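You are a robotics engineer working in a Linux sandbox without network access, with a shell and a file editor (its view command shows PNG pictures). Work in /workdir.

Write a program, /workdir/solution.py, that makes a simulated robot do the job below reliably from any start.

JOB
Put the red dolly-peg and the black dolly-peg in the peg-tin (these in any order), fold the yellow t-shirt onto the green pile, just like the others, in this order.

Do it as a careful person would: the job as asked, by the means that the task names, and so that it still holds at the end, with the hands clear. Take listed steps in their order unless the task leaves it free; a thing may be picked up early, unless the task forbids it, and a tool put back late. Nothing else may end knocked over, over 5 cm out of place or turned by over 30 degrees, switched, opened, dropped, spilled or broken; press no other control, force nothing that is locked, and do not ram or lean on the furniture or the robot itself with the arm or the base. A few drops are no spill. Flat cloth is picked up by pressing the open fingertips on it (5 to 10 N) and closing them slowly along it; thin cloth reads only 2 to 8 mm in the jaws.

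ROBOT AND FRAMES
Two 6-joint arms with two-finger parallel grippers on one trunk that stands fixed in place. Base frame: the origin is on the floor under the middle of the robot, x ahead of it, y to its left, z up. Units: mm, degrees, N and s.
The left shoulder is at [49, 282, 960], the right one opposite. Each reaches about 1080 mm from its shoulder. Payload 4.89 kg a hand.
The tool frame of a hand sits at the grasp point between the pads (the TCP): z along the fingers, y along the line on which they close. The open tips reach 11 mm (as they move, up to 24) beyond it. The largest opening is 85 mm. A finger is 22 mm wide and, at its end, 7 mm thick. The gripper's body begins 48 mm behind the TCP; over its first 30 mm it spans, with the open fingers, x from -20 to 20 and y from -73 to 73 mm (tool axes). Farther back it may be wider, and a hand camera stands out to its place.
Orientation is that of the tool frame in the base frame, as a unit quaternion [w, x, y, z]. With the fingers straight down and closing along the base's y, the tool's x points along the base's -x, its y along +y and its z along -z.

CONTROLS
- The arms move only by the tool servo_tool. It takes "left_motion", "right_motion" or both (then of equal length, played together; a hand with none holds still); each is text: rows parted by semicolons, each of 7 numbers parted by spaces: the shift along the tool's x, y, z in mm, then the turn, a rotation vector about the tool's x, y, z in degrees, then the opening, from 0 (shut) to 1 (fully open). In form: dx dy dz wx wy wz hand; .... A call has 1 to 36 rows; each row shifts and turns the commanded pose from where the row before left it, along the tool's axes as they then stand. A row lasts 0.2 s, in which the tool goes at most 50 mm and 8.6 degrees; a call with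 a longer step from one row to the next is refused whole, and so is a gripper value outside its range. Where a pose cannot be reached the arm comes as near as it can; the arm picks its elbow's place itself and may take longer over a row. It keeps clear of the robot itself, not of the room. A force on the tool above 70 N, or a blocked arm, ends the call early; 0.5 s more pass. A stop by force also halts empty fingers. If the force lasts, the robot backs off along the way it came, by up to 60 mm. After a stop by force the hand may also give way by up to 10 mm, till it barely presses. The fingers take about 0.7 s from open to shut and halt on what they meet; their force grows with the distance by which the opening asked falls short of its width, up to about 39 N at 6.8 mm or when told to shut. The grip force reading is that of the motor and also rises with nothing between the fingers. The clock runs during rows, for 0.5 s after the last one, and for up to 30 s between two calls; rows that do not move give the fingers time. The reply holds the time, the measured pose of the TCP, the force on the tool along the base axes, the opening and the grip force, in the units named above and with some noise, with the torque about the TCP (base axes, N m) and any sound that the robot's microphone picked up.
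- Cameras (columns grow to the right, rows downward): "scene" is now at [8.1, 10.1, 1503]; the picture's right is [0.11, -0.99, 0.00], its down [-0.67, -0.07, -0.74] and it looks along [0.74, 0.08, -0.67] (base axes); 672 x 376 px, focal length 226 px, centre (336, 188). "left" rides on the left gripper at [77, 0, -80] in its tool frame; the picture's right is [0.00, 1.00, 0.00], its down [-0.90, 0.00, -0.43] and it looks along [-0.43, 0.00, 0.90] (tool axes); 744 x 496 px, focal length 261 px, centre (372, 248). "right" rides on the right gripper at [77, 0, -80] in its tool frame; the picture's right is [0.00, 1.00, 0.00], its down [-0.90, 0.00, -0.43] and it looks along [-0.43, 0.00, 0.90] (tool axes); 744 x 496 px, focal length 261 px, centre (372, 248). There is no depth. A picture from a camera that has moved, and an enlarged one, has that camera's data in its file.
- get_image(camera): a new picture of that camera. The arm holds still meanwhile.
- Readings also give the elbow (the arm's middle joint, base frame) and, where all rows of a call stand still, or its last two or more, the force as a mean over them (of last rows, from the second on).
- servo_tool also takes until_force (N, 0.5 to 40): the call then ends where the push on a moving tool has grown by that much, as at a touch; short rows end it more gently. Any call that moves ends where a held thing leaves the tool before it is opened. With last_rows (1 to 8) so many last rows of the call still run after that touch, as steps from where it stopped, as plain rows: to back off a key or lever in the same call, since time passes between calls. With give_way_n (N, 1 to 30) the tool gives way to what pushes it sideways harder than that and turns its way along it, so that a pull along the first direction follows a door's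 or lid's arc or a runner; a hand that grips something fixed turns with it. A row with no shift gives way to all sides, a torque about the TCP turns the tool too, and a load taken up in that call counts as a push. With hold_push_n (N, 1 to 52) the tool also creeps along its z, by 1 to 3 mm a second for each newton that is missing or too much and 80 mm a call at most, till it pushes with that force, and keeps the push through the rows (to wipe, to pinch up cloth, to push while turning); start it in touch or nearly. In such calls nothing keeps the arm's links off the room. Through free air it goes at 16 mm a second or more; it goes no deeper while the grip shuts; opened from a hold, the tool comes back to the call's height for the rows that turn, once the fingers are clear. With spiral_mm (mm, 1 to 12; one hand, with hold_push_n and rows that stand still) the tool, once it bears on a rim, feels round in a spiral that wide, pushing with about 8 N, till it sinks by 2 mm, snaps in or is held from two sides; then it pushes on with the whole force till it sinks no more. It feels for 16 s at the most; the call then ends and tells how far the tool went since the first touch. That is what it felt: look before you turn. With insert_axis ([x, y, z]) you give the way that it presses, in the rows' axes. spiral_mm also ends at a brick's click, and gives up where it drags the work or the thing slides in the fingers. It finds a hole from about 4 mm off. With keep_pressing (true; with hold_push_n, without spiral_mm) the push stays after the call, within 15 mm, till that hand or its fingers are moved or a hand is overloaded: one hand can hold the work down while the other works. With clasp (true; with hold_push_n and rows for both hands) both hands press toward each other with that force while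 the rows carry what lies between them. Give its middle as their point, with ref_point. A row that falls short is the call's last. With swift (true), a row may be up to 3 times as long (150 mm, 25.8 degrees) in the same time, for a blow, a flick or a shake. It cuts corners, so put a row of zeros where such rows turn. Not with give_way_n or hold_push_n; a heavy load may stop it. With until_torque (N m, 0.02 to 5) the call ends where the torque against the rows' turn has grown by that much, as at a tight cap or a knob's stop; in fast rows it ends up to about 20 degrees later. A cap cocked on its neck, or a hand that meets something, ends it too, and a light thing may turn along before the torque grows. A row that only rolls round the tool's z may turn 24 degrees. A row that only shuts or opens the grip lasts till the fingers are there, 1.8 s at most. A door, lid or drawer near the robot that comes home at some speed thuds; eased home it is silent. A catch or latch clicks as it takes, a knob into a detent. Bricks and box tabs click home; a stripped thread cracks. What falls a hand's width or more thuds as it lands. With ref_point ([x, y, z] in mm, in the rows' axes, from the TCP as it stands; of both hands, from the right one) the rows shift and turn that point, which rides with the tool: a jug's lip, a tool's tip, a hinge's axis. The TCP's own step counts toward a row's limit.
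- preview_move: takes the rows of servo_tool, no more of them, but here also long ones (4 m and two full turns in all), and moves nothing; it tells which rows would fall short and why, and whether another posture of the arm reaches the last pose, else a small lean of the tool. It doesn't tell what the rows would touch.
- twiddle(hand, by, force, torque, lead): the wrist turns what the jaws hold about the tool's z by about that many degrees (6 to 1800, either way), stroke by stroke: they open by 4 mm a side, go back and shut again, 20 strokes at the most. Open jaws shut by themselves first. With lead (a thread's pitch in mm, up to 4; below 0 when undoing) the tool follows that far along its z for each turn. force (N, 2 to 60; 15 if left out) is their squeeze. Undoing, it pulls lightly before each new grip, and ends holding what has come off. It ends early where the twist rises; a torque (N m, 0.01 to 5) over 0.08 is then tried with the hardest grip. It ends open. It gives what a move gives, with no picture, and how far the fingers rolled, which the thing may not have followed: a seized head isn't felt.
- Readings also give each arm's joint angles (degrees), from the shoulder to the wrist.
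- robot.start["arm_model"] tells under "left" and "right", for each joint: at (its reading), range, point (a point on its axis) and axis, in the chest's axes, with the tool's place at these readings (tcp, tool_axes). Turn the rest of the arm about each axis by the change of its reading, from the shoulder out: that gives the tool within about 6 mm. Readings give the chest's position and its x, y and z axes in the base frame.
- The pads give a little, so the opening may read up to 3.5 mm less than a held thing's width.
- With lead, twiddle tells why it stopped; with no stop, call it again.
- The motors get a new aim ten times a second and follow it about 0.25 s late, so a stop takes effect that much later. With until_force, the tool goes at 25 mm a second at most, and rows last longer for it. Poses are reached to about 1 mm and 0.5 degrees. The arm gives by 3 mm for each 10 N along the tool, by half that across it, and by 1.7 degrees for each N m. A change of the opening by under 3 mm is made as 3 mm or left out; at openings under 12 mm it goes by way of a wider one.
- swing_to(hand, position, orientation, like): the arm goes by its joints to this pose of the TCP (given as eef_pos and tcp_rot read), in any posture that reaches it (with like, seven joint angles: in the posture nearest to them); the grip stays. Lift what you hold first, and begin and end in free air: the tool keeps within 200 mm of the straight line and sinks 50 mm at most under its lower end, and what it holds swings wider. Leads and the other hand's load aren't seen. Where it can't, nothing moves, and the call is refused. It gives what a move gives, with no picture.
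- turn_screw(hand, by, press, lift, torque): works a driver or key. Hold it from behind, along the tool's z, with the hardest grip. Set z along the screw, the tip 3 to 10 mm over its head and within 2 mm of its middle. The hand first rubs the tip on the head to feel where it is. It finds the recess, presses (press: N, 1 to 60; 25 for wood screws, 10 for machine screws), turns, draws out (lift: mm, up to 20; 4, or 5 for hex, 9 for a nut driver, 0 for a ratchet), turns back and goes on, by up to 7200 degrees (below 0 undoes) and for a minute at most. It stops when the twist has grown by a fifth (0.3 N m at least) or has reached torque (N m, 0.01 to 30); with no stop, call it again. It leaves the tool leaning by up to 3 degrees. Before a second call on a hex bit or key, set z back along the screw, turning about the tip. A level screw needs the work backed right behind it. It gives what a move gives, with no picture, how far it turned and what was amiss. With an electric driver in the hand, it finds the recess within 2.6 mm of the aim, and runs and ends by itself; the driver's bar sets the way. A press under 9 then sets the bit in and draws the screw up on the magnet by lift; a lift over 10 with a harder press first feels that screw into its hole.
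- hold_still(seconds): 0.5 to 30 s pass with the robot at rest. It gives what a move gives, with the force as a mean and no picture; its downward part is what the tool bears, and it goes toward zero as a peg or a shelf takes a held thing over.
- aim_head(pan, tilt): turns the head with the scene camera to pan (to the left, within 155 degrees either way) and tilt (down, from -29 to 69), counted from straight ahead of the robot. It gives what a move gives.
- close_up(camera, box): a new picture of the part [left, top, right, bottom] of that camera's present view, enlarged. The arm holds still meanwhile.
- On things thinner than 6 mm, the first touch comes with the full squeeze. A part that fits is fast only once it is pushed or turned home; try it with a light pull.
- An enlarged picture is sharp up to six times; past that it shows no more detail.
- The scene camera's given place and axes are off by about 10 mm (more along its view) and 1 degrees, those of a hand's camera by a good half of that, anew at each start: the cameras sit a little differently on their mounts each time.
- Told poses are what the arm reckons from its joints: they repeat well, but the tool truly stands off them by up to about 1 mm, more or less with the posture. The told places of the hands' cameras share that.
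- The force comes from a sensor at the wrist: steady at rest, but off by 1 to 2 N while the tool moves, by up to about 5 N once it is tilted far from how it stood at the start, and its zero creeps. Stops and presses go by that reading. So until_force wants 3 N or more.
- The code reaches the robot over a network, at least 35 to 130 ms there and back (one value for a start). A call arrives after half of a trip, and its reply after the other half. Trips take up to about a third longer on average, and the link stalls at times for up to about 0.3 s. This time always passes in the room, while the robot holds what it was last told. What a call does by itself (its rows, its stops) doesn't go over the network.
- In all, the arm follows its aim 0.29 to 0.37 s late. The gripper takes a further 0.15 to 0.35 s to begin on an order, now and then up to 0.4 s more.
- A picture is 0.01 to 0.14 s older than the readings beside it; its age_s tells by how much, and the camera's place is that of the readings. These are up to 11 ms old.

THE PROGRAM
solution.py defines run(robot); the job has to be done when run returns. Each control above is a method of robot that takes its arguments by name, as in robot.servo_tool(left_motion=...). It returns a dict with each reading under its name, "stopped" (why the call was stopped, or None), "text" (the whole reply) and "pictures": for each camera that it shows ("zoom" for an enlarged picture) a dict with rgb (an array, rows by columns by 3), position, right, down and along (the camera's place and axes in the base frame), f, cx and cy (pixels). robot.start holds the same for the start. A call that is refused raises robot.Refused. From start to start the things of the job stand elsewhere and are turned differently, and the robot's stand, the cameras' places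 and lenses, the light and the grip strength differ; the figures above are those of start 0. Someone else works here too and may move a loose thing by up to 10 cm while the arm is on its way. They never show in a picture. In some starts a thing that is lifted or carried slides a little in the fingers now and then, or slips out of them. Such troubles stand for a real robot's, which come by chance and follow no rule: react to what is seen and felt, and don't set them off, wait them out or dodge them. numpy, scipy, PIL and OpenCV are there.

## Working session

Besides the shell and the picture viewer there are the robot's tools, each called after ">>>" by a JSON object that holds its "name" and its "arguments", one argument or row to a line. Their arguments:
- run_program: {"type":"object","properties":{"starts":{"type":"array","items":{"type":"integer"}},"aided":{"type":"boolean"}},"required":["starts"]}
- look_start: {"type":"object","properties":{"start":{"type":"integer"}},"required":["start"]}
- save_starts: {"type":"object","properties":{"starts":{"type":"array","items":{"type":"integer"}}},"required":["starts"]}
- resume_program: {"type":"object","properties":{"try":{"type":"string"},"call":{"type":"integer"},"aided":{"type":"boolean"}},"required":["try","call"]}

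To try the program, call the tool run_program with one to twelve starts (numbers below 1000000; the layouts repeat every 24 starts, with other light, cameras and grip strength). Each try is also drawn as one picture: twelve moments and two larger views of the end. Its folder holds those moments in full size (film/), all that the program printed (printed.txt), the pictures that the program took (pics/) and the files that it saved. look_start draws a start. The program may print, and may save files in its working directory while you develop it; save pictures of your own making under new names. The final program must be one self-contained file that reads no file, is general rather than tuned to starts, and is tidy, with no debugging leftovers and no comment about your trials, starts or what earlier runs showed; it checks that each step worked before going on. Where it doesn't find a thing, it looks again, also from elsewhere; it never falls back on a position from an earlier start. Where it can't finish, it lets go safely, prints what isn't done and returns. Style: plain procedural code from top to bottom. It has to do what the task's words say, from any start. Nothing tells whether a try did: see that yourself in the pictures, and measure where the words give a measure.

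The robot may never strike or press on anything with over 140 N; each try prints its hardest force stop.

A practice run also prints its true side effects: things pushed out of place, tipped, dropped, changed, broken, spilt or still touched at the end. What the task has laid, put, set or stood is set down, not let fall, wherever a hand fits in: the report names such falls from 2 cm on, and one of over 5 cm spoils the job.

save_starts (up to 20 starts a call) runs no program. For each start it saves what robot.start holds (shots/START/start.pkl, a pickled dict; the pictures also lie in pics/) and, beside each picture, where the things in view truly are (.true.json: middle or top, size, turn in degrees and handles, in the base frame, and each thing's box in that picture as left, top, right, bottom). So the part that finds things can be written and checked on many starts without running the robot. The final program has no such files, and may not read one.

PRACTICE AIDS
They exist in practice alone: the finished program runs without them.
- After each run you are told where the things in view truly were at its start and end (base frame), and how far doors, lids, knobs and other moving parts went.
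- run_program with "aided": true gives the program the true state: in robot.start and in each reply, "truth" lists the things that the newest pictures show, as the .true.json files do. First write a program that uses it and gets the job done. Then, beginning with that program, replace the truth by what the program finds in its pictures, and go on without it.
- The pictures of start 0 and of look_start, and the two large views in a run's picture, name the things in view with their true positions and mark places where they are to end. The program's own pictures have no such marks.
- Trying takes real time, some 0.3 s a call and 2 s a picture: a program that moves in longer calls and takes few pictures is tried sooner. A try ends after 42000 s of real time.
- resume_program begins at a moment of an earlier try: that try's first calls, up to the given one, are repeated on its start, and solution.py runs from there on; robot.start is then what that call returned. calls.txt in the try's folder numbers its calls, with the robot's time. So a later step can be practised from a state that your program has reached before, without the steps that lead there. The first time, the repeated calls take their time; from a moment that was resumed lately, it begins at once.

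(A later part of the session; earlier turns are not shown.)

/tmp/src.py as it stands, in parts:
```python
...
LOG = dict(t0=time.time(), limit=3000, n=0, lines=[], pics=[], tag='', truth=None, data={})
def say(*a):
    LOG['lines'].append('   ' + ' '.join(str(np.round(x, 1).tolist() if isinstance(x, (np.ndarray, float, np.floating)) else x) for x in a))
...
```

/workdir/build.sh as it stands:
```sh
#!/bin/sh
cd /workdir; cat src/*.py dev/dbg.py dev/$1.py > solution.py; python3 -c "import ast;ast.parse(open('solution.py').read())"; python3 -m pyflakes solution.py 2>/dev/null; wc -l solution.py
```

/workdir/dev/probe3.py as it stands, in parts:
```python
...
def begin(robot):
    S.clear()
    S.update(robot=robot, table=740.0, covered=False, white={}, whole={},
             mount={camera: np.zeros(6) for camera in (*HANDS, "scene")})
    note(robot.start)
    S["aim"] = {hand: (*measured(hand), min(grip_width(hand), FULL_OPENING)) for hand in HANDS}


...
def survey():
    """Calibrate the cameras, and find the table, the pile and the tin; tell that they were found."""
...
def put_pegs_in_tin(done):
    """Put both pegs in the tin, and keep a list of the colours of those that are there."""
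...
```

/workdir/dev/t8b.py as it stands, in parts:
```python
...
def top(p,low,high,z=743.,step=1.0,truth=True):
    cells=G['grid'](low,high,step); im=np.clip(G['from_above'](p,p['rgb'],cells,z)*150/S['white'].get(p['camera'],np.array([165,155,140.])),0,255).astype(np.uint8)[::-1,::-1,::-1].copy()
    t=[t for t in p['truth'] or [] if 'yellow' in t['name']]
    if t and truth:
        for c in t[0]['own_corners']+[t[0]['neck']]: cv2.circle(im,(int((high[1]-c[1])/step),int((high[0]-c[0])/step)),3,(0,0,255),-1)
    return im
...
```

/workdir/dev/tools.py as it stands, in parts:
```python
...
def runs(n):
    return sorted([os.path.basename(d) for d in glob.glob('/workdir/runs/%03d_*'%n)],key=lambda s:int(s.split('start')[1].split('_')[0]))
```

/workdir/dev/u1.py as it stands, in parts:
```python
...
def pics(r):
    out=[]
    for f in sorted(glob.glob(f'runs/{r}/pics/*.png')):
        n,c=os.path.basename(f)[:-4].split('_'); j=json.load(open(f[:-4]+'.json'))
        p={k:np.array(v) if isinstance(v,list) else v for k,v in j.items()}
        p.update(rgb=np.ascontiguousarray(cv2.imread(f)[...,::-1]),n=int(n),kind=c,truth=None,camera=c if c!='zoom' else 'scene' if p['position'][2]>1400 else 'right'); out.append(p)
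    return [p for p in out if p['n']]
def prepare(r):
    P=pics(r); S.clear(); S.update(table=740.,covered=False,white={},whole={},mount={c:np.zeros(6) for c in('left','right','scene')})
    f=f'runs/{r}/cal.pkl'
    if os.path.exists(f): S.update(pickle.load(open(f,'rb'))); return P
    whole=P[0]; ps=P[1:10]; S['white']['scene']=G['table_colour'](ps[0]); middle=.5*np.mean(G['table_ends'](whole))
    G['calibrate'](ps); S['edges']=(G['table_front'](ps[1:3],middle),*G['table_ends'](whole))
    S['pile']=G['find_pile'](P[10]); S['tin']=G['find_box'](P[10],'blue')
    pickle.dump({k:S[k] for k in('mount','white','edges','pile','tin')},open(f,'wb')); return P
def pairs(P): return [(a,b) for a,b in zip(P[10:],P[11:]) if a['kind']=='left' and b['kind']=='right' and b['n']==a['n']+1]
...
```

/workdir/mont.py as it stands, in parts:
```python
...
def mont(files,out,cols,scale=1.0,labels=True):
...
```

>>> {"name": "resume_program", "arguments": {
  "try": "024_start180",
  "call": 37,
  "aided": true
}}

```text
start 180: the program crashed; ended at 45 s after 6 calls; force stops 0; side effects: none; picture: runs/028_start180/film.png
truly, at the start (base frame, mm): red dolly-peg middle [891.0, 74.0, 748.0], turned -39.0 degrees; peg tin top [1106.0, -352.0, 744.0], turned -68.0 degrees; black dolly-peg middle [784.0, 13.0, 748.0], turned 32.0 degrees; yellow harvest t-shirt middle [869.0, 300.0, 766.0], its own corners (two of the hem, then the upper outer ends) [[886.0, 292.0, 741.0], [857.0, 352.0, 741.0], [838.0, 390.0, 745.0], [929.0, 222.0, 741.0]], the middle of its top edge [878.0, 415.0, 741.0], 24% lying open; folded harvest t-shirt middle [825.0, -400.0, 771.0], turned -72.0 degrees; folded harvest t-shirt middle [823.0, -394.0, 750.0], turned -74.0 degrees
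truly, at the end (base frame, mm): red dolly-peg middle [670.0, -58.0, 748.0], turned -20.0 degrees; peg tin top [1106.0, -352.0, 744.0], turned -68.0 degrees; black dolly-peg middle [784.0, 13.0, 748.0], turned 32.0 degrees; yellow harvest t-shirt middle [869.0, 300.0, 766.0], its own corners (two of the hem, then the upper outer ends) [[886.0, 292.0, 741.0], [857.0, 352.0, 741.0], [838.0, 390.0, 745.0], [929.0, 222.0, 741.0]], the middle of its top edge [878.0, 415.0, 741.0], 24% lying open
1.70 times; it has an f, cx and cy of its own
[('red dolly-peg', [670.0, -58.0, 748.0], -20.0), ('peg tin', None, -68.0), ('black dolly-peg', [784.0, 13.0, 748.0], 32.0)]
[('red dolly-peg', [670.0, -58.0, 748.0], -20.0), ('peg tin', None, -68.0), ('black dolly-peg', [784.0, 13.0, 748.0], 32.0)]
[('red dolly-peg', [670.0, -58.0, 748.0], -20.0), ('peg tin', None, -68.0), ('black dolly-peg', [784.0, 13.0, 748.0], 32.0)]
[('red dolly-peg', [670.0, -58.0, 748.0], -20.0), ('peg tin', None, -68.0), ('black dolly-peg', [784.0, 13.0, 748.0], 32.0)]
Traceback (most recent call last):
  File "solution.py", line 9, in run
    raise RuntimeError("probe over")
RuntimeError: probe over
```

```bash
cd /workdir && cp dev/bak024/solution.py solution.py && md5sum solution.py; d=$(ls -d runs/028*); echo $d; head -28 $d/printed.txt | cut -c1-300; ls $d/film; cat $d/calls.txt | sed -n 20,45p
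```

```text
a32b460c547ddc369b0fa97bd785d533  solution.py
runs/028_start180
1.70 times; it has an f, cx and cy of its own
[('red dolly-peg', [670.0, -58.0, 748.0], -20.0), ('peg tin', None, -68.0), ('black dolly-peg', [784.0, 13.0, 748.0], 32.0)]
[('red dolly-peg', [670.0, -58.0, 748.0], -20.0), ('peg tin', None, -68.0), ('black dolly-peg', [784.0, 13.0, 748.0], 32.0)]
[('red dolly-peg', [670.0, -58.0, 748.0], -20.0), ('peg tin', None, -68.0), ('black dolly-peg', [784.0, 13.0, 748.0], 32.0)]
[('red dolly-peg', [670.0, -58.0, 748.0], -20.0), ('peg tin', None, -68.0), ('black dolly-peg', [784.0, 13.0, 748.0], 32.0)]
Traceback (most recent call last):
  File "solution.py", line 9, in run
    raise RuntimeError("probe over")
RuntimeError: probe over
00_34s.png
01_34s.png
02_40s.png
03_40s.png
04_40s.png
05_43s.png
06_43s.png
07_44s.png
08_44s.png
09_44s.png
10_45s.png
11_45s.png
20 15.2 s get_image
21 23.2 s servo_tool
22 23.2 s close_up
23 23.5 s close_up
24 23.6 s close_up
25 24.3 s close_up
26 27.9 s servo_tool
27 27.9 s get_image
28 29.7 s servo_tool
29 31.2 s servo_tool
30 32.6 s servo_tool
31 34.1 s servo_tool
32 37.1 s servo_tool
33 38.6 s servo_tool
34 39.8 s servo_tool
35 42.7 s servo_tool
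36 42.7 s close_up
37 42.9 s close_up
38 42.9 s get_image
39 43.0 s get_image
40 44.0 s hold_still
41 44.1 s get_image
42 44.1 s get_image
43 45.2 s hold_still
```

```bash
cd /workdir && cat > dev/e18.py <<'E'
def main(robot):
    LOG['limit'] = 900
    begin(robot); survey(); done = []
    put_pegs_in_tin(done); say('pegs', done); print(done)
logged_run = run
def run(robot):
    logged_run(robot)
    raise SystemError('end of a peg experiment; this is not the program for the job')
E
./build.sh e18
```

```text
1928 solution.py
```

>>> {"name": "run_program", "arguments": {
  "starts": [180,204,228,252,276,300,324,348,211,235,259,283],
  "aided": true
}}

```text
start 180: the program crashed; ended at 117 s after 80 calls; force stops 0; side effects: none; picture: runs/029_start180/film.png
truly, at the start (base frame, mm): red dolly-peg middle [891.0, 74.0, 748.0], turned -39.0 degrees; peg tin top [1106.0, -352.0, 744.0], turned -68.0 degrees; black dolly-peg middle [784.0, 13.0, 748.0], turned 32.0 degrees; yellow harvest t-shirt middle [869.0, 300.0, 766.0], its own corners (two of the hem, then the upper outer ends) [[886.0, 292.0, 741.0], [857.0, 352.0, 741.0], [838.0, 390.0, 745.0], [929.0, 222.0, 741.0]], the middle of its top edge [878.0, 415.0, 741.0], 24% lying open; folded harvest t-shirt middle [825.0, -400.0, 771.0], turned -72.0 degrees; folded harvest t-shirt middle [823.0, -394.0, 750.0], turned -74.0 degrees
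truly, at the end (base frame, mm): red dolly-peg middle [1097.0, -350.0, 752.0], turned 132.0 degrees; peg tin top [1106.0, -352.0, 744.0], turned -68.0 degrees; black dolly-peg middle [1116.0, -339.0, 752.0], turned -48.0 degrees; yellow harvest t-shirt middle [869.0, 300.0, 766.0], its own corners (two of the hem, then the upper outer ends) [[886.0, 292.0, 741.0], [857.0, 352.0, 741.0], [838.0, 390.0, 745.0], [929.0, 222.0, 741.0]], the middle of its top edge [878.0, 415.0, 741.0], 24% lying open
['black', 'red']
real 455
Traceback (most recent call last):
  File "solution.py", line 1928, in run
    raise SystemError('end of a peg experiment; this is not the program for the job')
SystemError: end of a peg experiment; this is not the program for the job

start 204: the program crashed; ended at 110 s after 73 calls; force stops 0; side effects: none; picture: runs/029_start204/film.png
truly, at the start (base frame, mm): red dolly-peg middle [891.0, 74.0, 748.0], turned -39.0 degrees; peg tin top [1106.0, -352.0, 744.0], turned -68.0 degrees; black dolly-peg middle [784.0, 13.0, 748.0], turned 32.0 degrees; yellow harvest t-shirt middle [869.0, 300.0, 766.0], its own corners (two of the hem, then the upper outer ends) [[886.0, 292.0, 741.0], [857.0, 352.0, 741.0], [838.0, 390.0, 745.0], [929.0, 222.0, 741.0]], the middle of its top edge [878.0, 415.0, 741.0], 24% lying open; folded harvest t-shirt middle [825.0, -400.0, 771.0], turned -72.0 degrees; folded harvest t-shirt middle [823.0, -394.0, 750.0], turned -74.0 degrees
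truly, at the end (base frame, mm): red dolly-peg middle [1097.0, -332.0, 752.0], turned -31.0 degrees; peg tin top [1106.0, -352.0, 744.0], turned -68.0 degrees; black dolly-peg middle [1099.0, -333.0, 768.0], turned -33.0 degrees; yellow harvest t-shirt middle [869.0, 300.0, 766.0], its own corners (two of the hem, then the upper outer ends) [[886.0, 292.0, 741.0], [857.0, 352.0, 741.0], [838.0, 390.0, 745.0], [929.0, 222.0, 741.0]], the middle of its top edge [878.0, 415.0, 741.0], 24% lying open
['black', 'red']
real 436
Traceback (most recent call last):
  File "solution.py", line 1928, in run
    raise SystemError('end of a peg experiment; this is not the program for the job')
SystemError: end of a peg experiment; this is not the program for the job

start 228: the program crashed; ended at 112 s after 79 calls; force stops 0; side effects: none; picture: runs/029_start228/film.png
truly, at the start (base frame, mm): red dolly-peg middle [891.0, 74.0, 748.0], turned -39.0 degrees; peg tin top [1106.0, -352.0, 744.0], turned -68.0 degrees; black dolly-peg middle [784.0, 13.0, 748.0], turned 32.0 degrees; yellow harvest t-shirt middle [869.0, 300.0, 766.0], its own corners (two of the hem, then the upper outer ends) [[886.0, 292.0, 741.0], [857.0, 352.0, 741.0], [838.0, 390.0, 745.0], [929.0, 222.0, 741.0]], the middle of its top edge [878.0, 415.0, 741.0], 24% lying open; folded harvest t-shirt middle [825.0, -400.0, 771.0], turned -72.0 degrees
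truly, at the end (base frame, mm): red dolly-peg middle [1103.0, -335.0, 752.0], turned -37.0 degrees; peg tin top [1106.0, -352.0, 744.0], turned -68.0 degrees; black dolly-peg middle [1106.0, -362.0, 752.0], turned -36.0 degrees; yellow harvest t-shirt middle [869.0, 300.0, 766.0], its own corners (two of the hem, then the upper outer ends) [[886.0, 292.0, 741.0], [857.0, 352.0, 741.0], [838.0, 390.0, 745.0], [929.0, 222.0, 741.0]], the middle of its top edge [878.0, 415.0, 741.0], 24% lying open
['red', 'black']
real 444
Traceback (most recent call last):
  File "solution.py", line 1928, in run
    raise SystemError('end of a peg experiment; this is not the program for the job')
SystemError: end of a peg experiment; this is not the program for the job

start 252: the program crashed; ended at 125 s after 80 calls; force stops 0; side effects: none; picture: runs/029_start252/film.png
truly, at the start (base frame, mm): red dolly-peg middle [891.0, 74.0, 748.0], turned -39.0 degrees; peg tin top [1106.0, -352.0, 744.0], turned -68.0 degrees; black dolly-peg middle [784.0, 13.0, 748.0], turned 32.0 degrees; yellow harvest t-shirt middle [869.0, 300.0, 766.0], its own corners (two of the hem, then the upper outer ends) [[886.0, 292.0, 741.0], [857.0, 352.0, 741.0], [838.0, 390.0, 745.0], [929.0, 222.0, 741.0]], the middle of its top edge [878.0, 415.0, 741.0], 24% lying open; folded harvest t-shirt middle [825.0, -400.0, 771.0], turned -72.0 degrees; folded harvest t-shirt middle [823.0, -394.0, 750.0], turned -74.0 degrees
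truly, at the end (base frame, mm): red dolly-peg middle [1110.0, -331.0, 752.0], turned -52.0 degrees; peg tin top [1106.0, -352.0, 744.0], turned -68.0 degrees; black dolly-peg middle [1089.0, -336.0, 752.0], turned -49.0 degrees; yellow harvest t-shirt middle [869.0, 300.0, 766.0], its own corners (two of the hem, then the upper outer ends) [[886.0, 292.0, 741.0], [857.0, 352.0, 741.0], [838.0, 390.0, 745.0], [929.0, 222.0, 741.0]], the middle of its top edge [878.0, 415.0, 741.0], 24% lying open
['red', 'black']
real 492
Traceback (most recent call last):
  File "solution.py", line 1928, in run
    raise SystemError('end of a peg experiment; this is not the program for the job')
SystemError: end of a peg experiment; this is not the program for the job

start 276: the program crashed; ended at 110 s after 71 calls; force stops 0; side effects: none; picture: runs/029_start276/film.png
truly, at the start (base frame, mm): red dolly-peg middle [891.0, 74.0, 748.0], turned -39.0 degrees; peg tin top [1106.0, -352.0, 744.0], turned -68.0 degrees; black dolly-peg middle [784.0, 13.0, 748.0], turned 32.0 degrees; yellow harvest t-shirt middle [869.0, 300.0, 766.0], its own corners (two of the hem, then the upper outer ends) [[886.0, 292.0, 741.0], [857.0, 352.0, 741.0], [838.0, 390.0, 745.0], [929.0, 222.0, 741.0]], the middle of its top edge [878.0, 415.0, 741.0], 24% lying open; folded harvest t-shirt middle [825.0, -400.0, 771.0], turned -72.0 degrees; folded harvest t-shirt middle [823.0, -394.0, 750.0], turned -74.0 degrees
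truly, at the end (base frame, mm): red dolly-peg middle [1099.0, -327.0, 752.0], turned 144.0 degrees; peg tin top [1106.0, -352.0, 744.0], turned -68.0 degrees; black dolly-peg middle [1091.0, -346.0, 752.0], turned -35.0 degrees; yellow harvest t-shirt middle [869.0, 300.0, 766.0], its own corners (two of the hem, then the upper outer ends) [[886.0, 292.0, 741.0], [857.0, 352.0, 741.0], [838.0, 390.0, 745.0], [929.0, 222.0, 741.0]], the middle of its top edge [878.0, 415.0, 741.0], 24% lying open
['red', 'black']
real 438
Traceback (most recent call last):
  File "solution.py", line 1928, in run
    raise SystemError('end of a peg experiment; this is not the program for the job')
SystemError: end of a peg experiment; this is not the program for the job

start 300: the program crashed; ended at 102 s after 71 calls; force stops 0; side effects: none; picture: runs/029_start300/film.png
truly, at the start (base frame, mm): red dolly-peg middle [891.0, 74.0, 748.0], turned -39.0 degrees; peg tin top [1106.0, -352.0, 744.0], turned -68.0 degrees; black dolly-peg middle [784.0, 13.0, 748.0], turned 32.0 degrees; yellow harvest t-shirt middle [869.0, 300.0, 766.0], its own corners (two of the hem, then the upper outer ends) [[886.0, 292.0, 741.0], [857.0, 352.0, 741.0], [838.0, 390.0, 745.0], [929.0, 222.0, 741.0]], the middle of its top edge [878.0, 415.0, 741.0], 24% lying open; folded harvest t-shirt middle [825.0, -400.0, 771.0], turned -72.0 degrees; folded harvest t-shirt middle [823.0, -394.0, 750.0], turned -74.0 degrees
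truly, at the end (base frame, mm): red dolly-peg middle [1118.0, -322.0, 752.0], turned -50.0 degrees; peg tin top [1106.0, -352.0, 744.0], turned -68.0 degrees; black dolly-peg middle [1092.0, -335.0, 752.0], turned -53.0 degrees; yellow harvest t-shirt middle [869.0, 300.0, 766.0], its own corners (two of the hem, then the upper outer ends) [[886.0, 292.0, 741.0], [857.0, 352.0, 741.0], [838.0, 390.0, 745.0], [929.0, 222.0, 741.0]], the middle of its top edge [878.0, 415.0, 741.0], 24% lying open
['red', 'black']
real 415
Traceback (most recent call last):
  File "solution.py", line 1928, in run
    raise SystemError('end of a peg experiment; this is not the program for the job')
SystemError: end of a peg experiment; this is not the program for the job

start 324: the program crashed; ended at 106 s after 71 calls; force stops 0; side effects: none; picture: runs/029_start324/film.png
truly, at the start (base frame, mm): red dolly-peg middle [891.0, 74.0, 748.0], turned -39.0 degrees; peg tin top [1106.0, -352.0, 744.0], turned -68.0 degrees; black dolly-peg middle [784.0, 13.0, 748.0], turned 32.0 degrees; yellow harvest t-shirt middle [869.0, 300.0, 766.0], its own corners (two of the hem, then the upper outer ends) [[886.0, 292.0, 741.0], [857.0, 352.0, 741.0], [838.0, 390.0, 745.0], [929.0, 222.0, 741.0]], the middle of its top edge [878.0, 415.0, 741.0], 24% lying open; folded harvest t-shirt middle [825.0, -400.0, 771.0], turned -72.0 degrees; folded harvest t-shirt middle [823.0, -394.0, 750.0], turned -74.0 degrees
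truly, at the end (base frame, mm): red dolly-peg middle [1104.0, -330.0, 752.0], turned -39.0 degrees; peg tin top [1106.0, -352.0, 744.0], turned -68.0 degrees; black dolly-peg middle [1093.0, -351.0, 752.0], turned -40.0 degrees; yellow harvest t-shirt middle [869.0, 300.0, 766.0], its own corners (two of the hem, then the upper outer ends) [[886.0, 292.0, 741.0], [857.0, 352.0, 741.0], [838.0, 390.0, 745.0], [929.0, 222.0, 741.0]], the middle of its top edge [878.0, 415.0, 741.0], 24% lying open
['red', 'black']
real 409
Traceback (most recent call last):
  File "solution.py", line 1928, in run
    raise SystemError('end of a peg experiment; this is not the program for the job')
SystemError: end of a peg experiment; this is not the program for the job

start 348: the program crashed; ended at 113 s after 81 calls; force stops 0; side effects: none; picture: runs/029_start348/film.png
truly, at the start (base frame, mm): red dolly-peg middle [891.0, 74.0, 748.0], turned -39.0 degrees; black dolly-peg middle [784.0, 13.0, 748.0], turned 32.0 degrees; yellow harvest t-shirt middle [869.0, 300.0, 766.0], its own corners (two of the hem, then the upper outer ends) [[886.0, 292.0, 741.0], [857.0, 352.0, 741.0], [838.0, 390.0, 745.0], [929.0, 222.0, 741.0]], the middle of its top edge [878.0, 415.0, 741.0], 24% lying open; folded harvest t-shirt middle [825.0, -400.0, 771.0], turned -72.0 degrees; folded harvest t-shirt middle [823.0, -394.0, 750.0], turned -74.0 degrees
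truly, at the end (base frame, mm): red dolly-peg middle [1090.0, -333.0, 752.0], turned -37.0 degrees; peg tin top [1106.0, -352.0, 744.0], turned -68.0 degrees; black dolly-peg middle [1107.0, -322.0, 752.0], turned -37.0 degrees; yellow harvest t-shirt middle [869.0, 300.0, 766.0], its own corners (two of the hem, then the upper outer ends) [[886.0, 292.0, 741.0], [857.0, 352.0, 741.0], [838.0, 390.0, 745.0], [929.0, 222.0, 741.0]], the middle of its top edge [878.0, 415.0, 741.0], 24% lying open
['black', 'red']
real 445
Traceback (most recent call last):
  File "solution.py", line 1928, in run
    raise SystemError('end of a peg experiment; this is not the program for the job')
SystemError: end of a peg experiment; this is not the program for the job

start 211: the program crashed; ended at 120 s after 81 calls; force stops 0; side effects: none; picture: runs/029_start211/film.png
truly, at the start (base frame, mm): red dolly-peg middle [722.0, 255.0, 748.0], turned -25.0 degrees; peg tin top [1030.0, -147.0, 744.0], turned -74.0 degrees; black dolly-peg middle [681.0, 389.0, 748.0], turned 162.0 degrees; yellow harvest t-shirt middle [817.0, 544.0, 766.0], its own corners (two of the hem, then the upper outer ends) [[835.0, 537.0, 741.0], [801.0, 595.0, 741.0], [780.0, 631.0, 745.0], [883.0, 470.0, 741.0]], the middle of its top edge [818.0, 659.0, 741.0], 24% lying open; folded harvest t-shirt middle [761.0, -195.0, 771.0], turned -82.0 degrees; folded harvest t-shirt middle [761.0, -187.0, 750.0], turned -85.0 degrees
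truly, at the end (base frame, mm): red dolly-peg middle [1040.0, -131.0, 752.0], turned 89.0 degrees; peg tin top [1030.0, -147.0, 744.0], turned -74.0 degrees; black dolly-peg middle [1020.0, -128.0, 752.0], turned 88.0 degrees; yellow harvest t-shirt middle [817.0, 544.0, 766.0], its own corners (two of the hem, then the upper outer ends) [[835.0, 537.0, 741.0], [801.0, 595.0, 741.0], [780.0, 631.0, 745.0], [883.0, 470.0, 741.0]], the middle of its top edge [818.0, 659.0, 741.0], 24% lying open
['red', 'black']
real 483
Traceback (most recent call last):
  File "solution.py", line 1928, in run
    raise SystemError('end of a peg experiment; this is not the program for the job')
SystemError: end of a peg experiment; this is not the program for the job

start 235: the program crashed; ended at 105 s after 71 calls; force stops 0; side effects: none; picture: runs/029_start235/film.png
truly, at the start (base frame, mm): red dolly-peg middle [722.0, 255.0, 748.0], turned -25.0 degrees; black dolly-peg middle [681.0, 389.0, 748.0], turned 162.0 degrees; yellow harvest t-shirt middle [817.0, 544.0, 766.0], its own corners (two of the hem, then the upper outer ends) [[835.0, 537.0, 741.0], [801.0, 595.0, 741.0], [779.0, 631.0, 745.0], [883.0, 470.0, 741.0]], the middle of its top edge [817.0, 659.0, 741.0], 24% lying open; folded harvest t-shirt middle [761.0, -195.0, 771.0], turned -82.0 degrees; folded harvest t-shirt middle [761.0, -186.0, 750.0], turned -85.0 degrees
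truly, at the end (base frame, mm): red dolly-peg middle [1054.0, -141.0, 752.0], turned 92.0 degrees; peg tin top [1030.0, -146.0, 744.0], turned -74.0 degrees; black dolly-peg middle [1031.0, -127.0, 752.0], turned 93.0 degrees; yellow harvest t-shirt middle [817.0, 544.0, 766.0], its own corners (two of the hem, then the upper outer ends) [[835.0, 537.0, 741.0], [801.0, 595.0, 741.0], [779.0, 631.0, 745.0], [883.0, 470.0, 741.0]], the middle of its top edge [817.0, 659.0, 741.0], 24% lying open
['red', 'black']
real 421
Traceback (most recent call last):
  File "solution.py", line 1928, in run
    raise SystemError('end of a peg experiment; this is not the program for the job')
SystemError: end of a peg experiment; this is not the program for the job

start 259: the program crashed; ended at 121 s after 80 calls; force stops 0; side effects: none; picture: runs/029_start259/film.png
truly, at the start (base frame, mm): red dolly-peg middle [722.0, 255.0, 748.0], turned -25.0 degrees; peg tin top [1030.0, -147.0, 744.0], turned -74.0 degrees; black dolly-peg middle [681.0, 389.0, 748.0], turned 162.0 degrees; yellow harvest t-shirt middle [817.0, 544.0, 766.0], its own corners (two of the hem, then the upper outer ends) [[835.0, 537.0, 741.0], [801.0, 595.0, 741.0], [780.0, 631.0, 745.0], [883.0, 470.0, 741.0]], the middle of its top edge [818.0, 659.0, 741.0], 24% lying open; folded harvest t-shirt middle [761.0, -195.0, 771.0], turned -82.0 degrees; folded harvest t-shirt middle [761.0, -187.0, 750.0], turned -85.0 degrees
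truly, at the end (base frame, mm): red dolly-peg middle [1041.0, -150.0, 752.0], turned 81.0 degrees; peg tin top [1030.0, -147.0, 744.0], turned -74.0 degrees; black dolly-peg middle [1022.0, -128.0, 752.0], turned 81.0 degrees; yellow harvest t-shirt middle [817.0, 544.0, 766.0], its own corners (two of the hem, then the upper outer ends) [[835.0, 537.0, 741.0], [801.0, 595.0, 741.0], [780.0, 631.0, 745.0], [883.0, 470.0, 741.0]], the middle of its top edge [818.0, 659.0, 741.0], 24% lying open
['red', 'black']
real 497
Traceback (most recent call last):
  File "solution.py", line 1928, in run
    raise SystemError('end of a peg experiment; this is not the program for the job')
SystemError: end of a peg experiment; this is not the program for the job

start 283: the program crashed; ended at 114 s after 71 calls; force stops 0; side effects: none; picture: runs/029_start283/film.png
truly, at the start (base frame, mm): red dolly-peg middle [722.0, 255.0, 748.0], turned -25.0 degrees; peg tin top [1030.0, -147.0, 744.0], turned -74.0 degrees; black dolly-peg middle [681.0, 389.0, 748.0], turned 162.0 degrees; yellow harvest t-shirt middle [817.0, 544.0, 766.0], its own corners (two of the hem, then the upper outer ends) [[835.0, 537.0, 741.0], [801.0, 595.0, 741.0], [780.0, 631.0, 745.0], [883.0, 470.0, 741.0]], the middle of its top edge [818.0, 659.0, 741.0], 24% lying open; folded harvest t-shirt middle [761.0, -195.0, 771.0], turned -82.0 degrees; folded harvest t-shirt middle [761.0, -187.0, 750.0], turned -85.0 degrees
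truly, at the end (base frame, mm): red dolly-peg middle [1047.0, -126.0, 752.0], turned 88.0 degrees; peg tin top [1030.0, -147.0, 744.0], turned -74.0 degrees; black dolly-peg middle [1024.0, -132.0, 752.0], turned 88.0 degrees; yellow harvest t-shirt middle [817.0, 544.0, 766.0], its own corners (two of the hem, then the upper outer ends) [[835.0, 537.0, 741.0], [801.0, 595.0, 741.0], [780.0, 631.0, 745.0], [883.0, 470.0, 741.0]], the middle of its top edge [818.0, 659.0, 741.0], 24% lying open
['red', 'black']
real 443
Traceback (most recent call last):
  File "solution.py", line 1928, in run
    raise SystemError('end of a peg experiment; this is not the program for the job')
SystemError: end of a peg experiment; this is not the program for the job
```

```bash
cd /workdir && cp dev/bak024/solution.py solution.py && md5sum solution.py; for d in runs/029*; do echo "== $d $(head -1 $d/printed.txt)"; grep -E "sound|heard|slid|left the|thud" $d/log.txt | cut -c1-260; done
```

```text
a32b460c547ddc369b0fa97bd785d533  solution.py
== runs/029_start180 ['black', 'red']
#43 t=57.1 real 8 rows 4  r [694.5, -67.5, 837.5] F[1.4, -0.4, 0.2] w0.0 g32 stopped in row 4 (right hand): the held thing left the tool; the commanded pose is now the | stopped in row 4 (right hand): the held thing left the tool; the commanded pose is now the
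== runs/029_start204 ['black', 'red']
== runs/029_start211 ['red', 'black']
#62 t=89.2 real 10 rows 12  r [754.7, -68.4, 855.2] F[-0.7, 0.8, 0.1] w0.0 g34 stopped in row 7 (right hand): the held thing left the tool; the commanded pose is now the | stopped in row 7 (right hand): the held thing left the tool; the commanded pose is now t
== runs/029_start228 ['red', 'black']
#60 t=83.2 real 6 rows 11  r [832.5, -239.0, 858.5] F[-0.5, 0.8, -0.8] w0.0 g28 stopped in row 8 (right hand): the held thing left the tool; the commanded pose is now the | heard: thud | stopped in row 8 (right hand): the held thing left the tool; the commande
== runs/029_start235 ['red', 'black']
== runs/029_start252 ['red', 'black']
== runs/029_start259 ['red', 'black']
== runs/029_start276 ['red', 'black']
== runs/029_start283 ['red', 'black']
== runs/029_start300 ['red', 'black']
== runs/029_start324 ['red', 'black']
== runs/029_start348 ['black', 'red']
#44 t=57.8 real 7 rows 10  r [720.8, -150.8, 848.4] F[0.3, 1.1, 0.7] w0.0 g32 stopped in row 4 (right hand): the held thing left the tool; the commanded pose is now the | stopped in row 4 (right hand): the held thing left the tool; the commanded pose is now th
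```

```bash
cd /workdir && cmp solution.py runs/024_start168/solution.py && echo "solution.py = version tried in run 024"; cat > dev/u18.py <<'E'
from u1 import *
for r in runs(24):
    P=pics(r); first=pairs(P)[0][0]['n']
    print(r,' '.join('%d%s'%(p['n'],'T' if p['kind']=='zoom' and p['position'][2]>1400 else p['kind'][0]+'%d'%p['position'][2]) for p in P if 24<p['n']<min(first,112)))
ims=[]
for r in ('024_start168','024_start188'):
    P=pics(r); first=pairs(P)[0][0]['n']; last=None; row=[]
    for p in P:
        if 26<p['n']<first and not(p['kind']=='zoom' and last=='zoom' and p['position'][2]>1400):
            im=cv2.resize(np.ascontiguousarray(p['rgb'][...,::-1]),(360,240)); cv2.putText(im,'%s #%d %s'%(r[9:],p['n'],p['kind']),(3,14),0,.5,(0,0,255),1); row.append(im)
        last=p['kind'] if p['position'][2]>1400 else None
    row=row[:15]; ims+=row+[np.zeros_like(row[0])]*(15-len(row))
mont(ims,'v/c.png',5)
E
python3 dev/u18.py
```

```text
solution.py = version tried in run 024
024_start168 25T 26T 27T 30r927 38r950 46r1050 47z1050 49T 50T 53r926 60T 61T 64r922 71r947 79r1049 80z1049
024_start170 25T 26T 27T 29r942 37r964 45r1050 46z1050 48T 49T 52r883 59r908 67r1051 68z1050
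024_start171 25T 26T 27T 29r889 37r915 45r1050 46z1050 48T 49T 52r947 61r972 69r1050 70z1050
024_start172 25T 26T 27T 30r942 38r967 46r1049 47z1049 49T 50T 53r912 60r938 68r1050 69z1050
024_start173 25T 26T 27T 29r947 37r969 45r1047 46z1047 48T 49T 52r945 59r965 67r1046 68z1046 72T
024_start174 25T 26T 27T 29r882 37r909 45r1049 46z1049 48T 49T 52r890 60r915 68r1048 69z1048 72T
024_start177 25T 26T 27T 29r883 37r910 38r910 46r1051 47z1051 49T 50T 53r948 61r975 69r1050 70z1050 73T
024_start180 25T 26T 27T 28T 30l920 42T 43T 45l1150 49r1148 53r1041 54z1041 56T 58T 60r883 68r906 76r1040 77z1040 79T 80T 83l1150 87r1148 91r1040 92z1040 94T 95T 98l1150 102r1148 106r1040 107z1040 109T 110T
024_start184 25T 26T 27T 30r905 38r928 46r1051 47z1051 49T 50T 53r936 60r959 68r1050 69z1050
024_start188 25T 26T 27T 30r943 37T 38T 41r947 50T 51T 53r890 61r916 69r1049 70z1049 72T 73T 76r888 83r914 91r1050 92z1050
024_start189 25T 26T 27T 29r947 37r972 45r1047 46z1047 48T 49T 52r883 59r909 67r1047 68z1048
024_start191 25T 26T 27T 29r946 37r970 45r1047 46z1047 48T 49T 52r948 60r971 68r1048 69z1048
```

View /workdir/v/c.png

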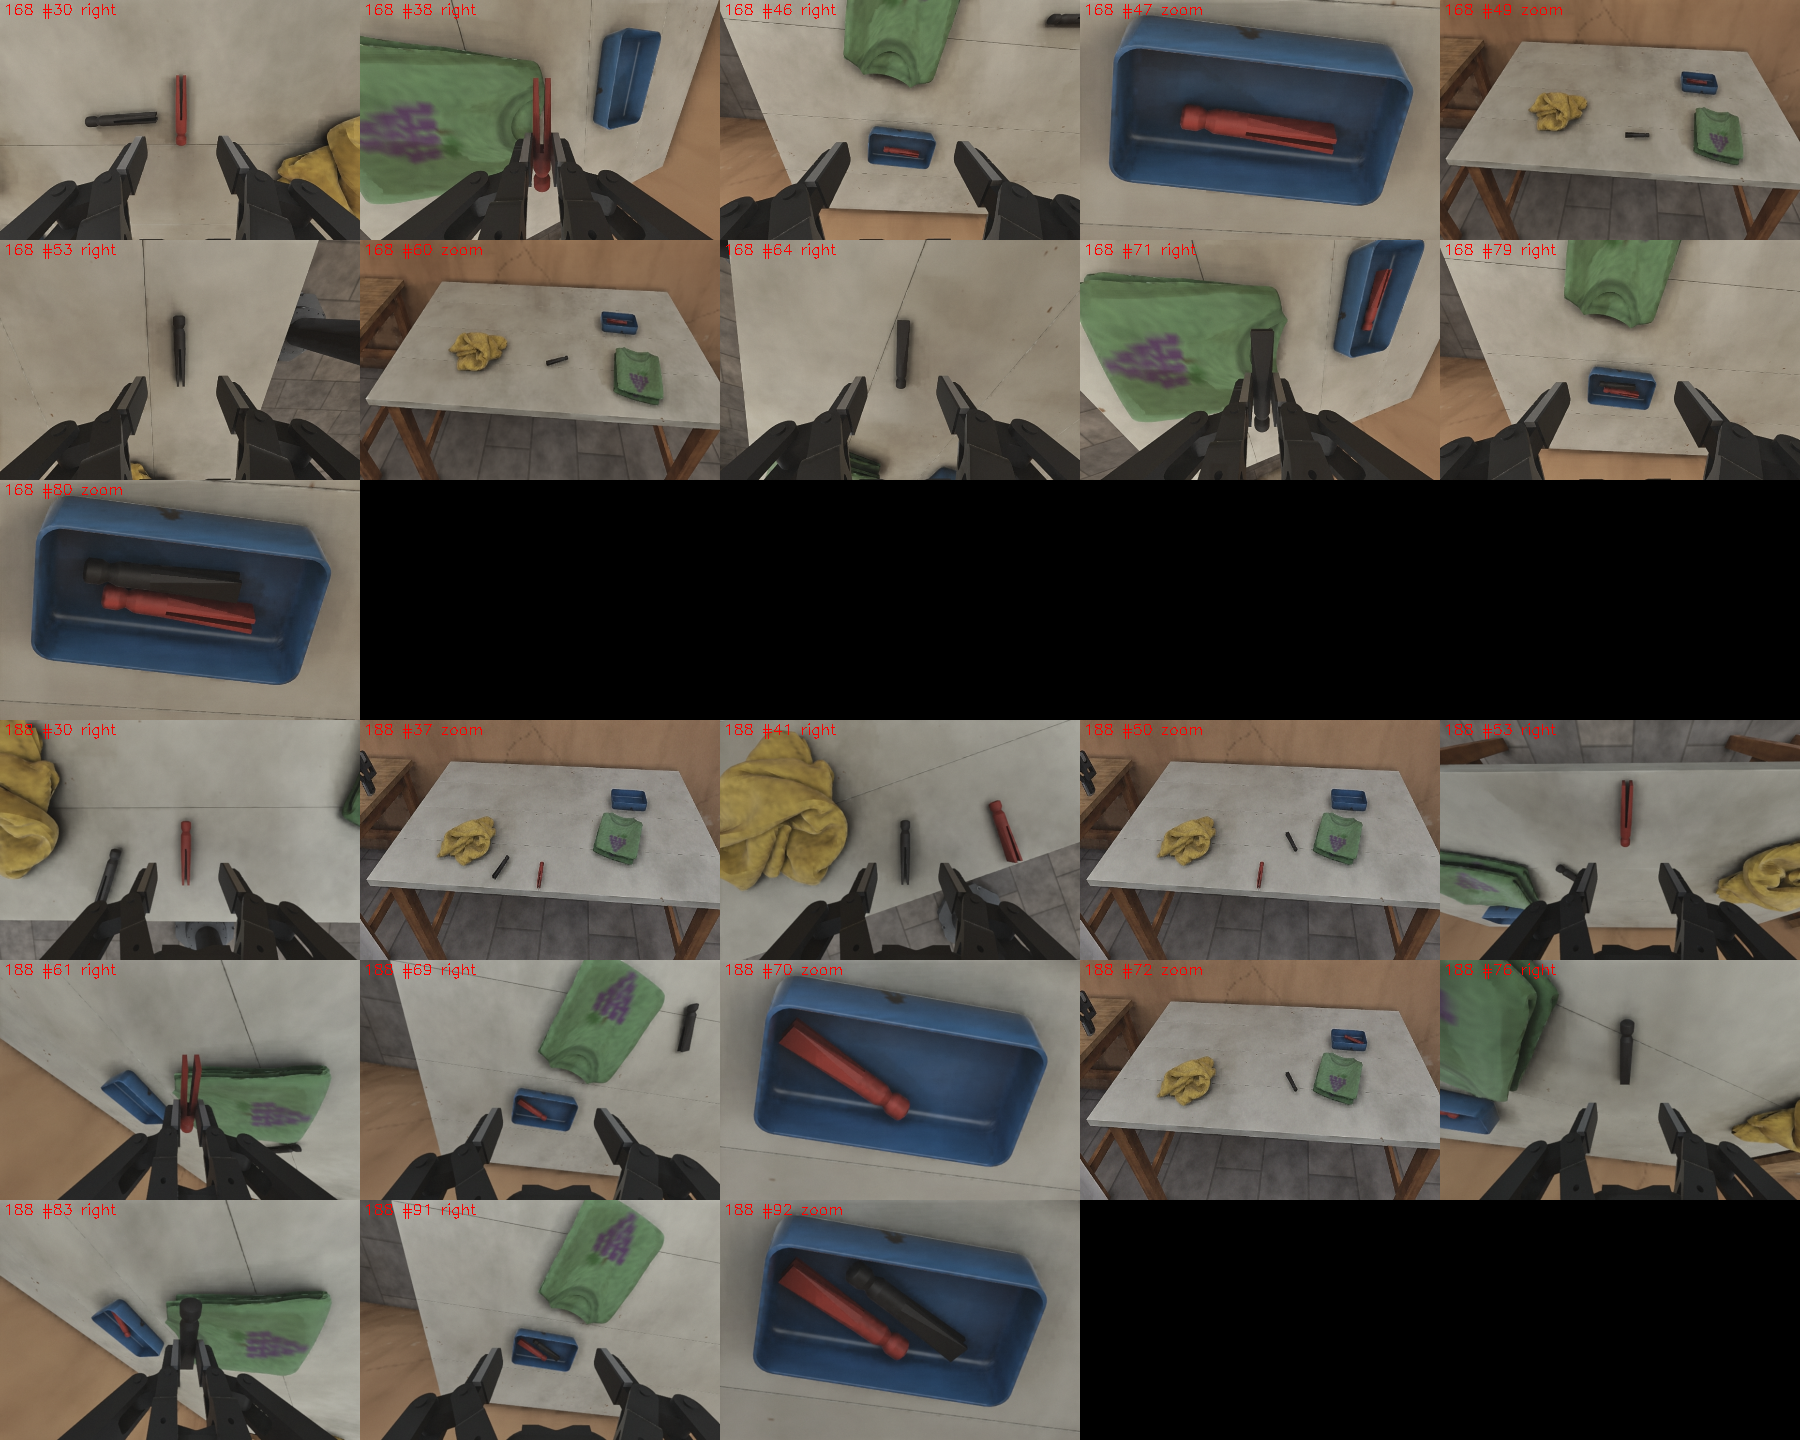

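```bash
cd /workdir && cat > dev/u19.py <<'E'
from u1 import *
P=prepare('024_start173'); st=[s for s in pairs(P) if 150<s[0]['n']<235]; ims=[]
for s in st[:15]:
    p=s[1]; im=top(p,(520,-520),(1100,380),z=750.,step=2.2,truth=False); cv2.putText(im,'#%d'%p['n'],(3,14),0,.5,(0,0,255),1); ims.append(im)
mont(ims,'v/c.png',4)
E
python3 dev/u19.py; md5sum solution.py; grep -nE '^\s*(import|from) ' solution.py; grep -niE 'start [0-9]|trial|debug|truth|open\(|pickle|LOG' solution.py; grep -c '^\s*#' solution.py; tail -45 solution.py
```

```text
a32b460c547ddc369b0fa97bd785d533  solution.py
1:import itertools
3:import cv2
4:import numpy as np
5:from scipy import ndimage
6:from scipy.optimize import least_squares
7:from scipy.spatial.transform import Rotation
329:    tint = -np.diff(np.log(seen), axis=1)
340:        logs = np.log(rgb + 0.025)
341:        rg, gb, light = logs[..., 0] - logs[..., 1], logs[..., 1] - logs[..., 2], rgb.max(2)
370:    return cv2.morphologyEx(mask.astype(np.uint8), operation, disc(radius)) > 0
386:    shade = from_above(picture, np.log(picture["rgb"].mean(2) + 4.0), cells, z) * seen
904:    shades = [np.log(cv2.GaussianBlur(p["rgb"].astype(np.float32), (0, 0), 0.6)[..., :2].mean(2) + 6.0) for p in pictures]
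14
            break
    if start is None or not lay_on_pile(packet, start) or not lies_neatly(slack):
        return False
    return_pile()
    return lies_neatly(slack + 0.4)


# ---------------------------------------------------------------- the job

def free_hands():
    """Lay down what the hands hold and park them."""
    set_down()
    travel({hand: parked(hand) for hand in HANDS})


def guarded(step, *arguments):
    """The result of a step; where it cannot be finished, None, with the hands freed."""
    try:
        return step(*arguments)
    except (GiveUp, S["robot"].Refused) as reason:
        print("Stopped:", reason)
        if step is not free_hands:
            guarded(free_hands)
        return None


def run(robot):
    begin(robot)
    pegs_in, folded = [], False
    if guarded(survey):
        guarded(put_pegs_in_tin, pegs_in)
        for attempt, slack in enumerate((1.0, 1.1, 1.3, 2.0)):
            folded = guarded(fold_onto_pile, attempt > 0, slack)
            if folded:
                break
        if not pile_is_home():
            guarded(return_pile)
        if not pile_is_home():
            print("Not done: the green pile is not back in its place.")
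    guarded(free_hands)
    for colour in PEG_COLOURS:
        if colour not in pegs_in:
            print("Not done: the %s peg is not in the tin." % colour)
    if not folded:
        print("Not done: the yellow t-shirt does not lie neatly folded on the pile.")
```

View /workdir/v/c.png

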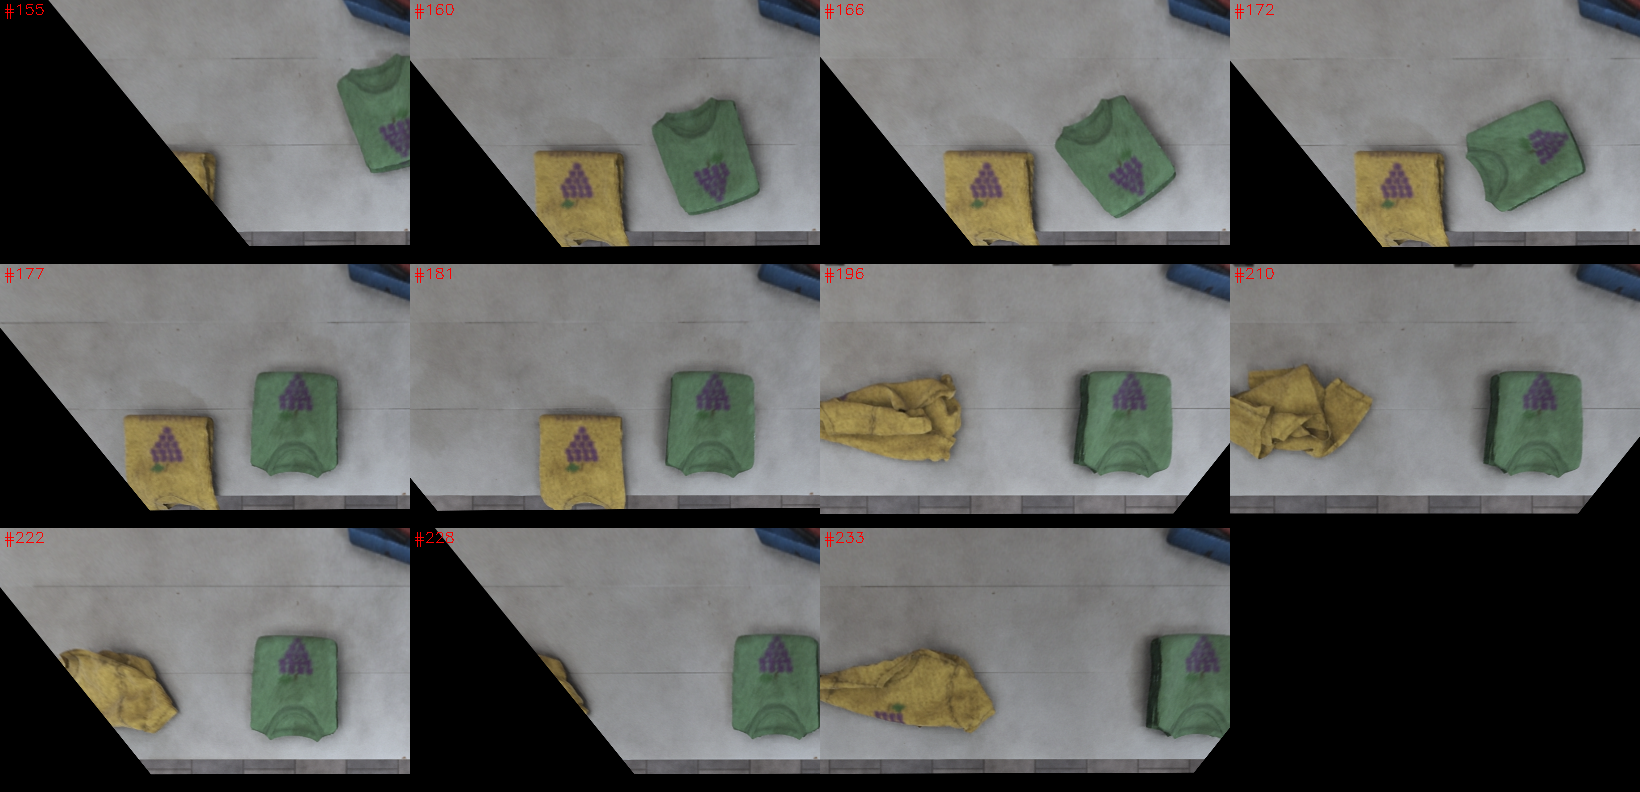

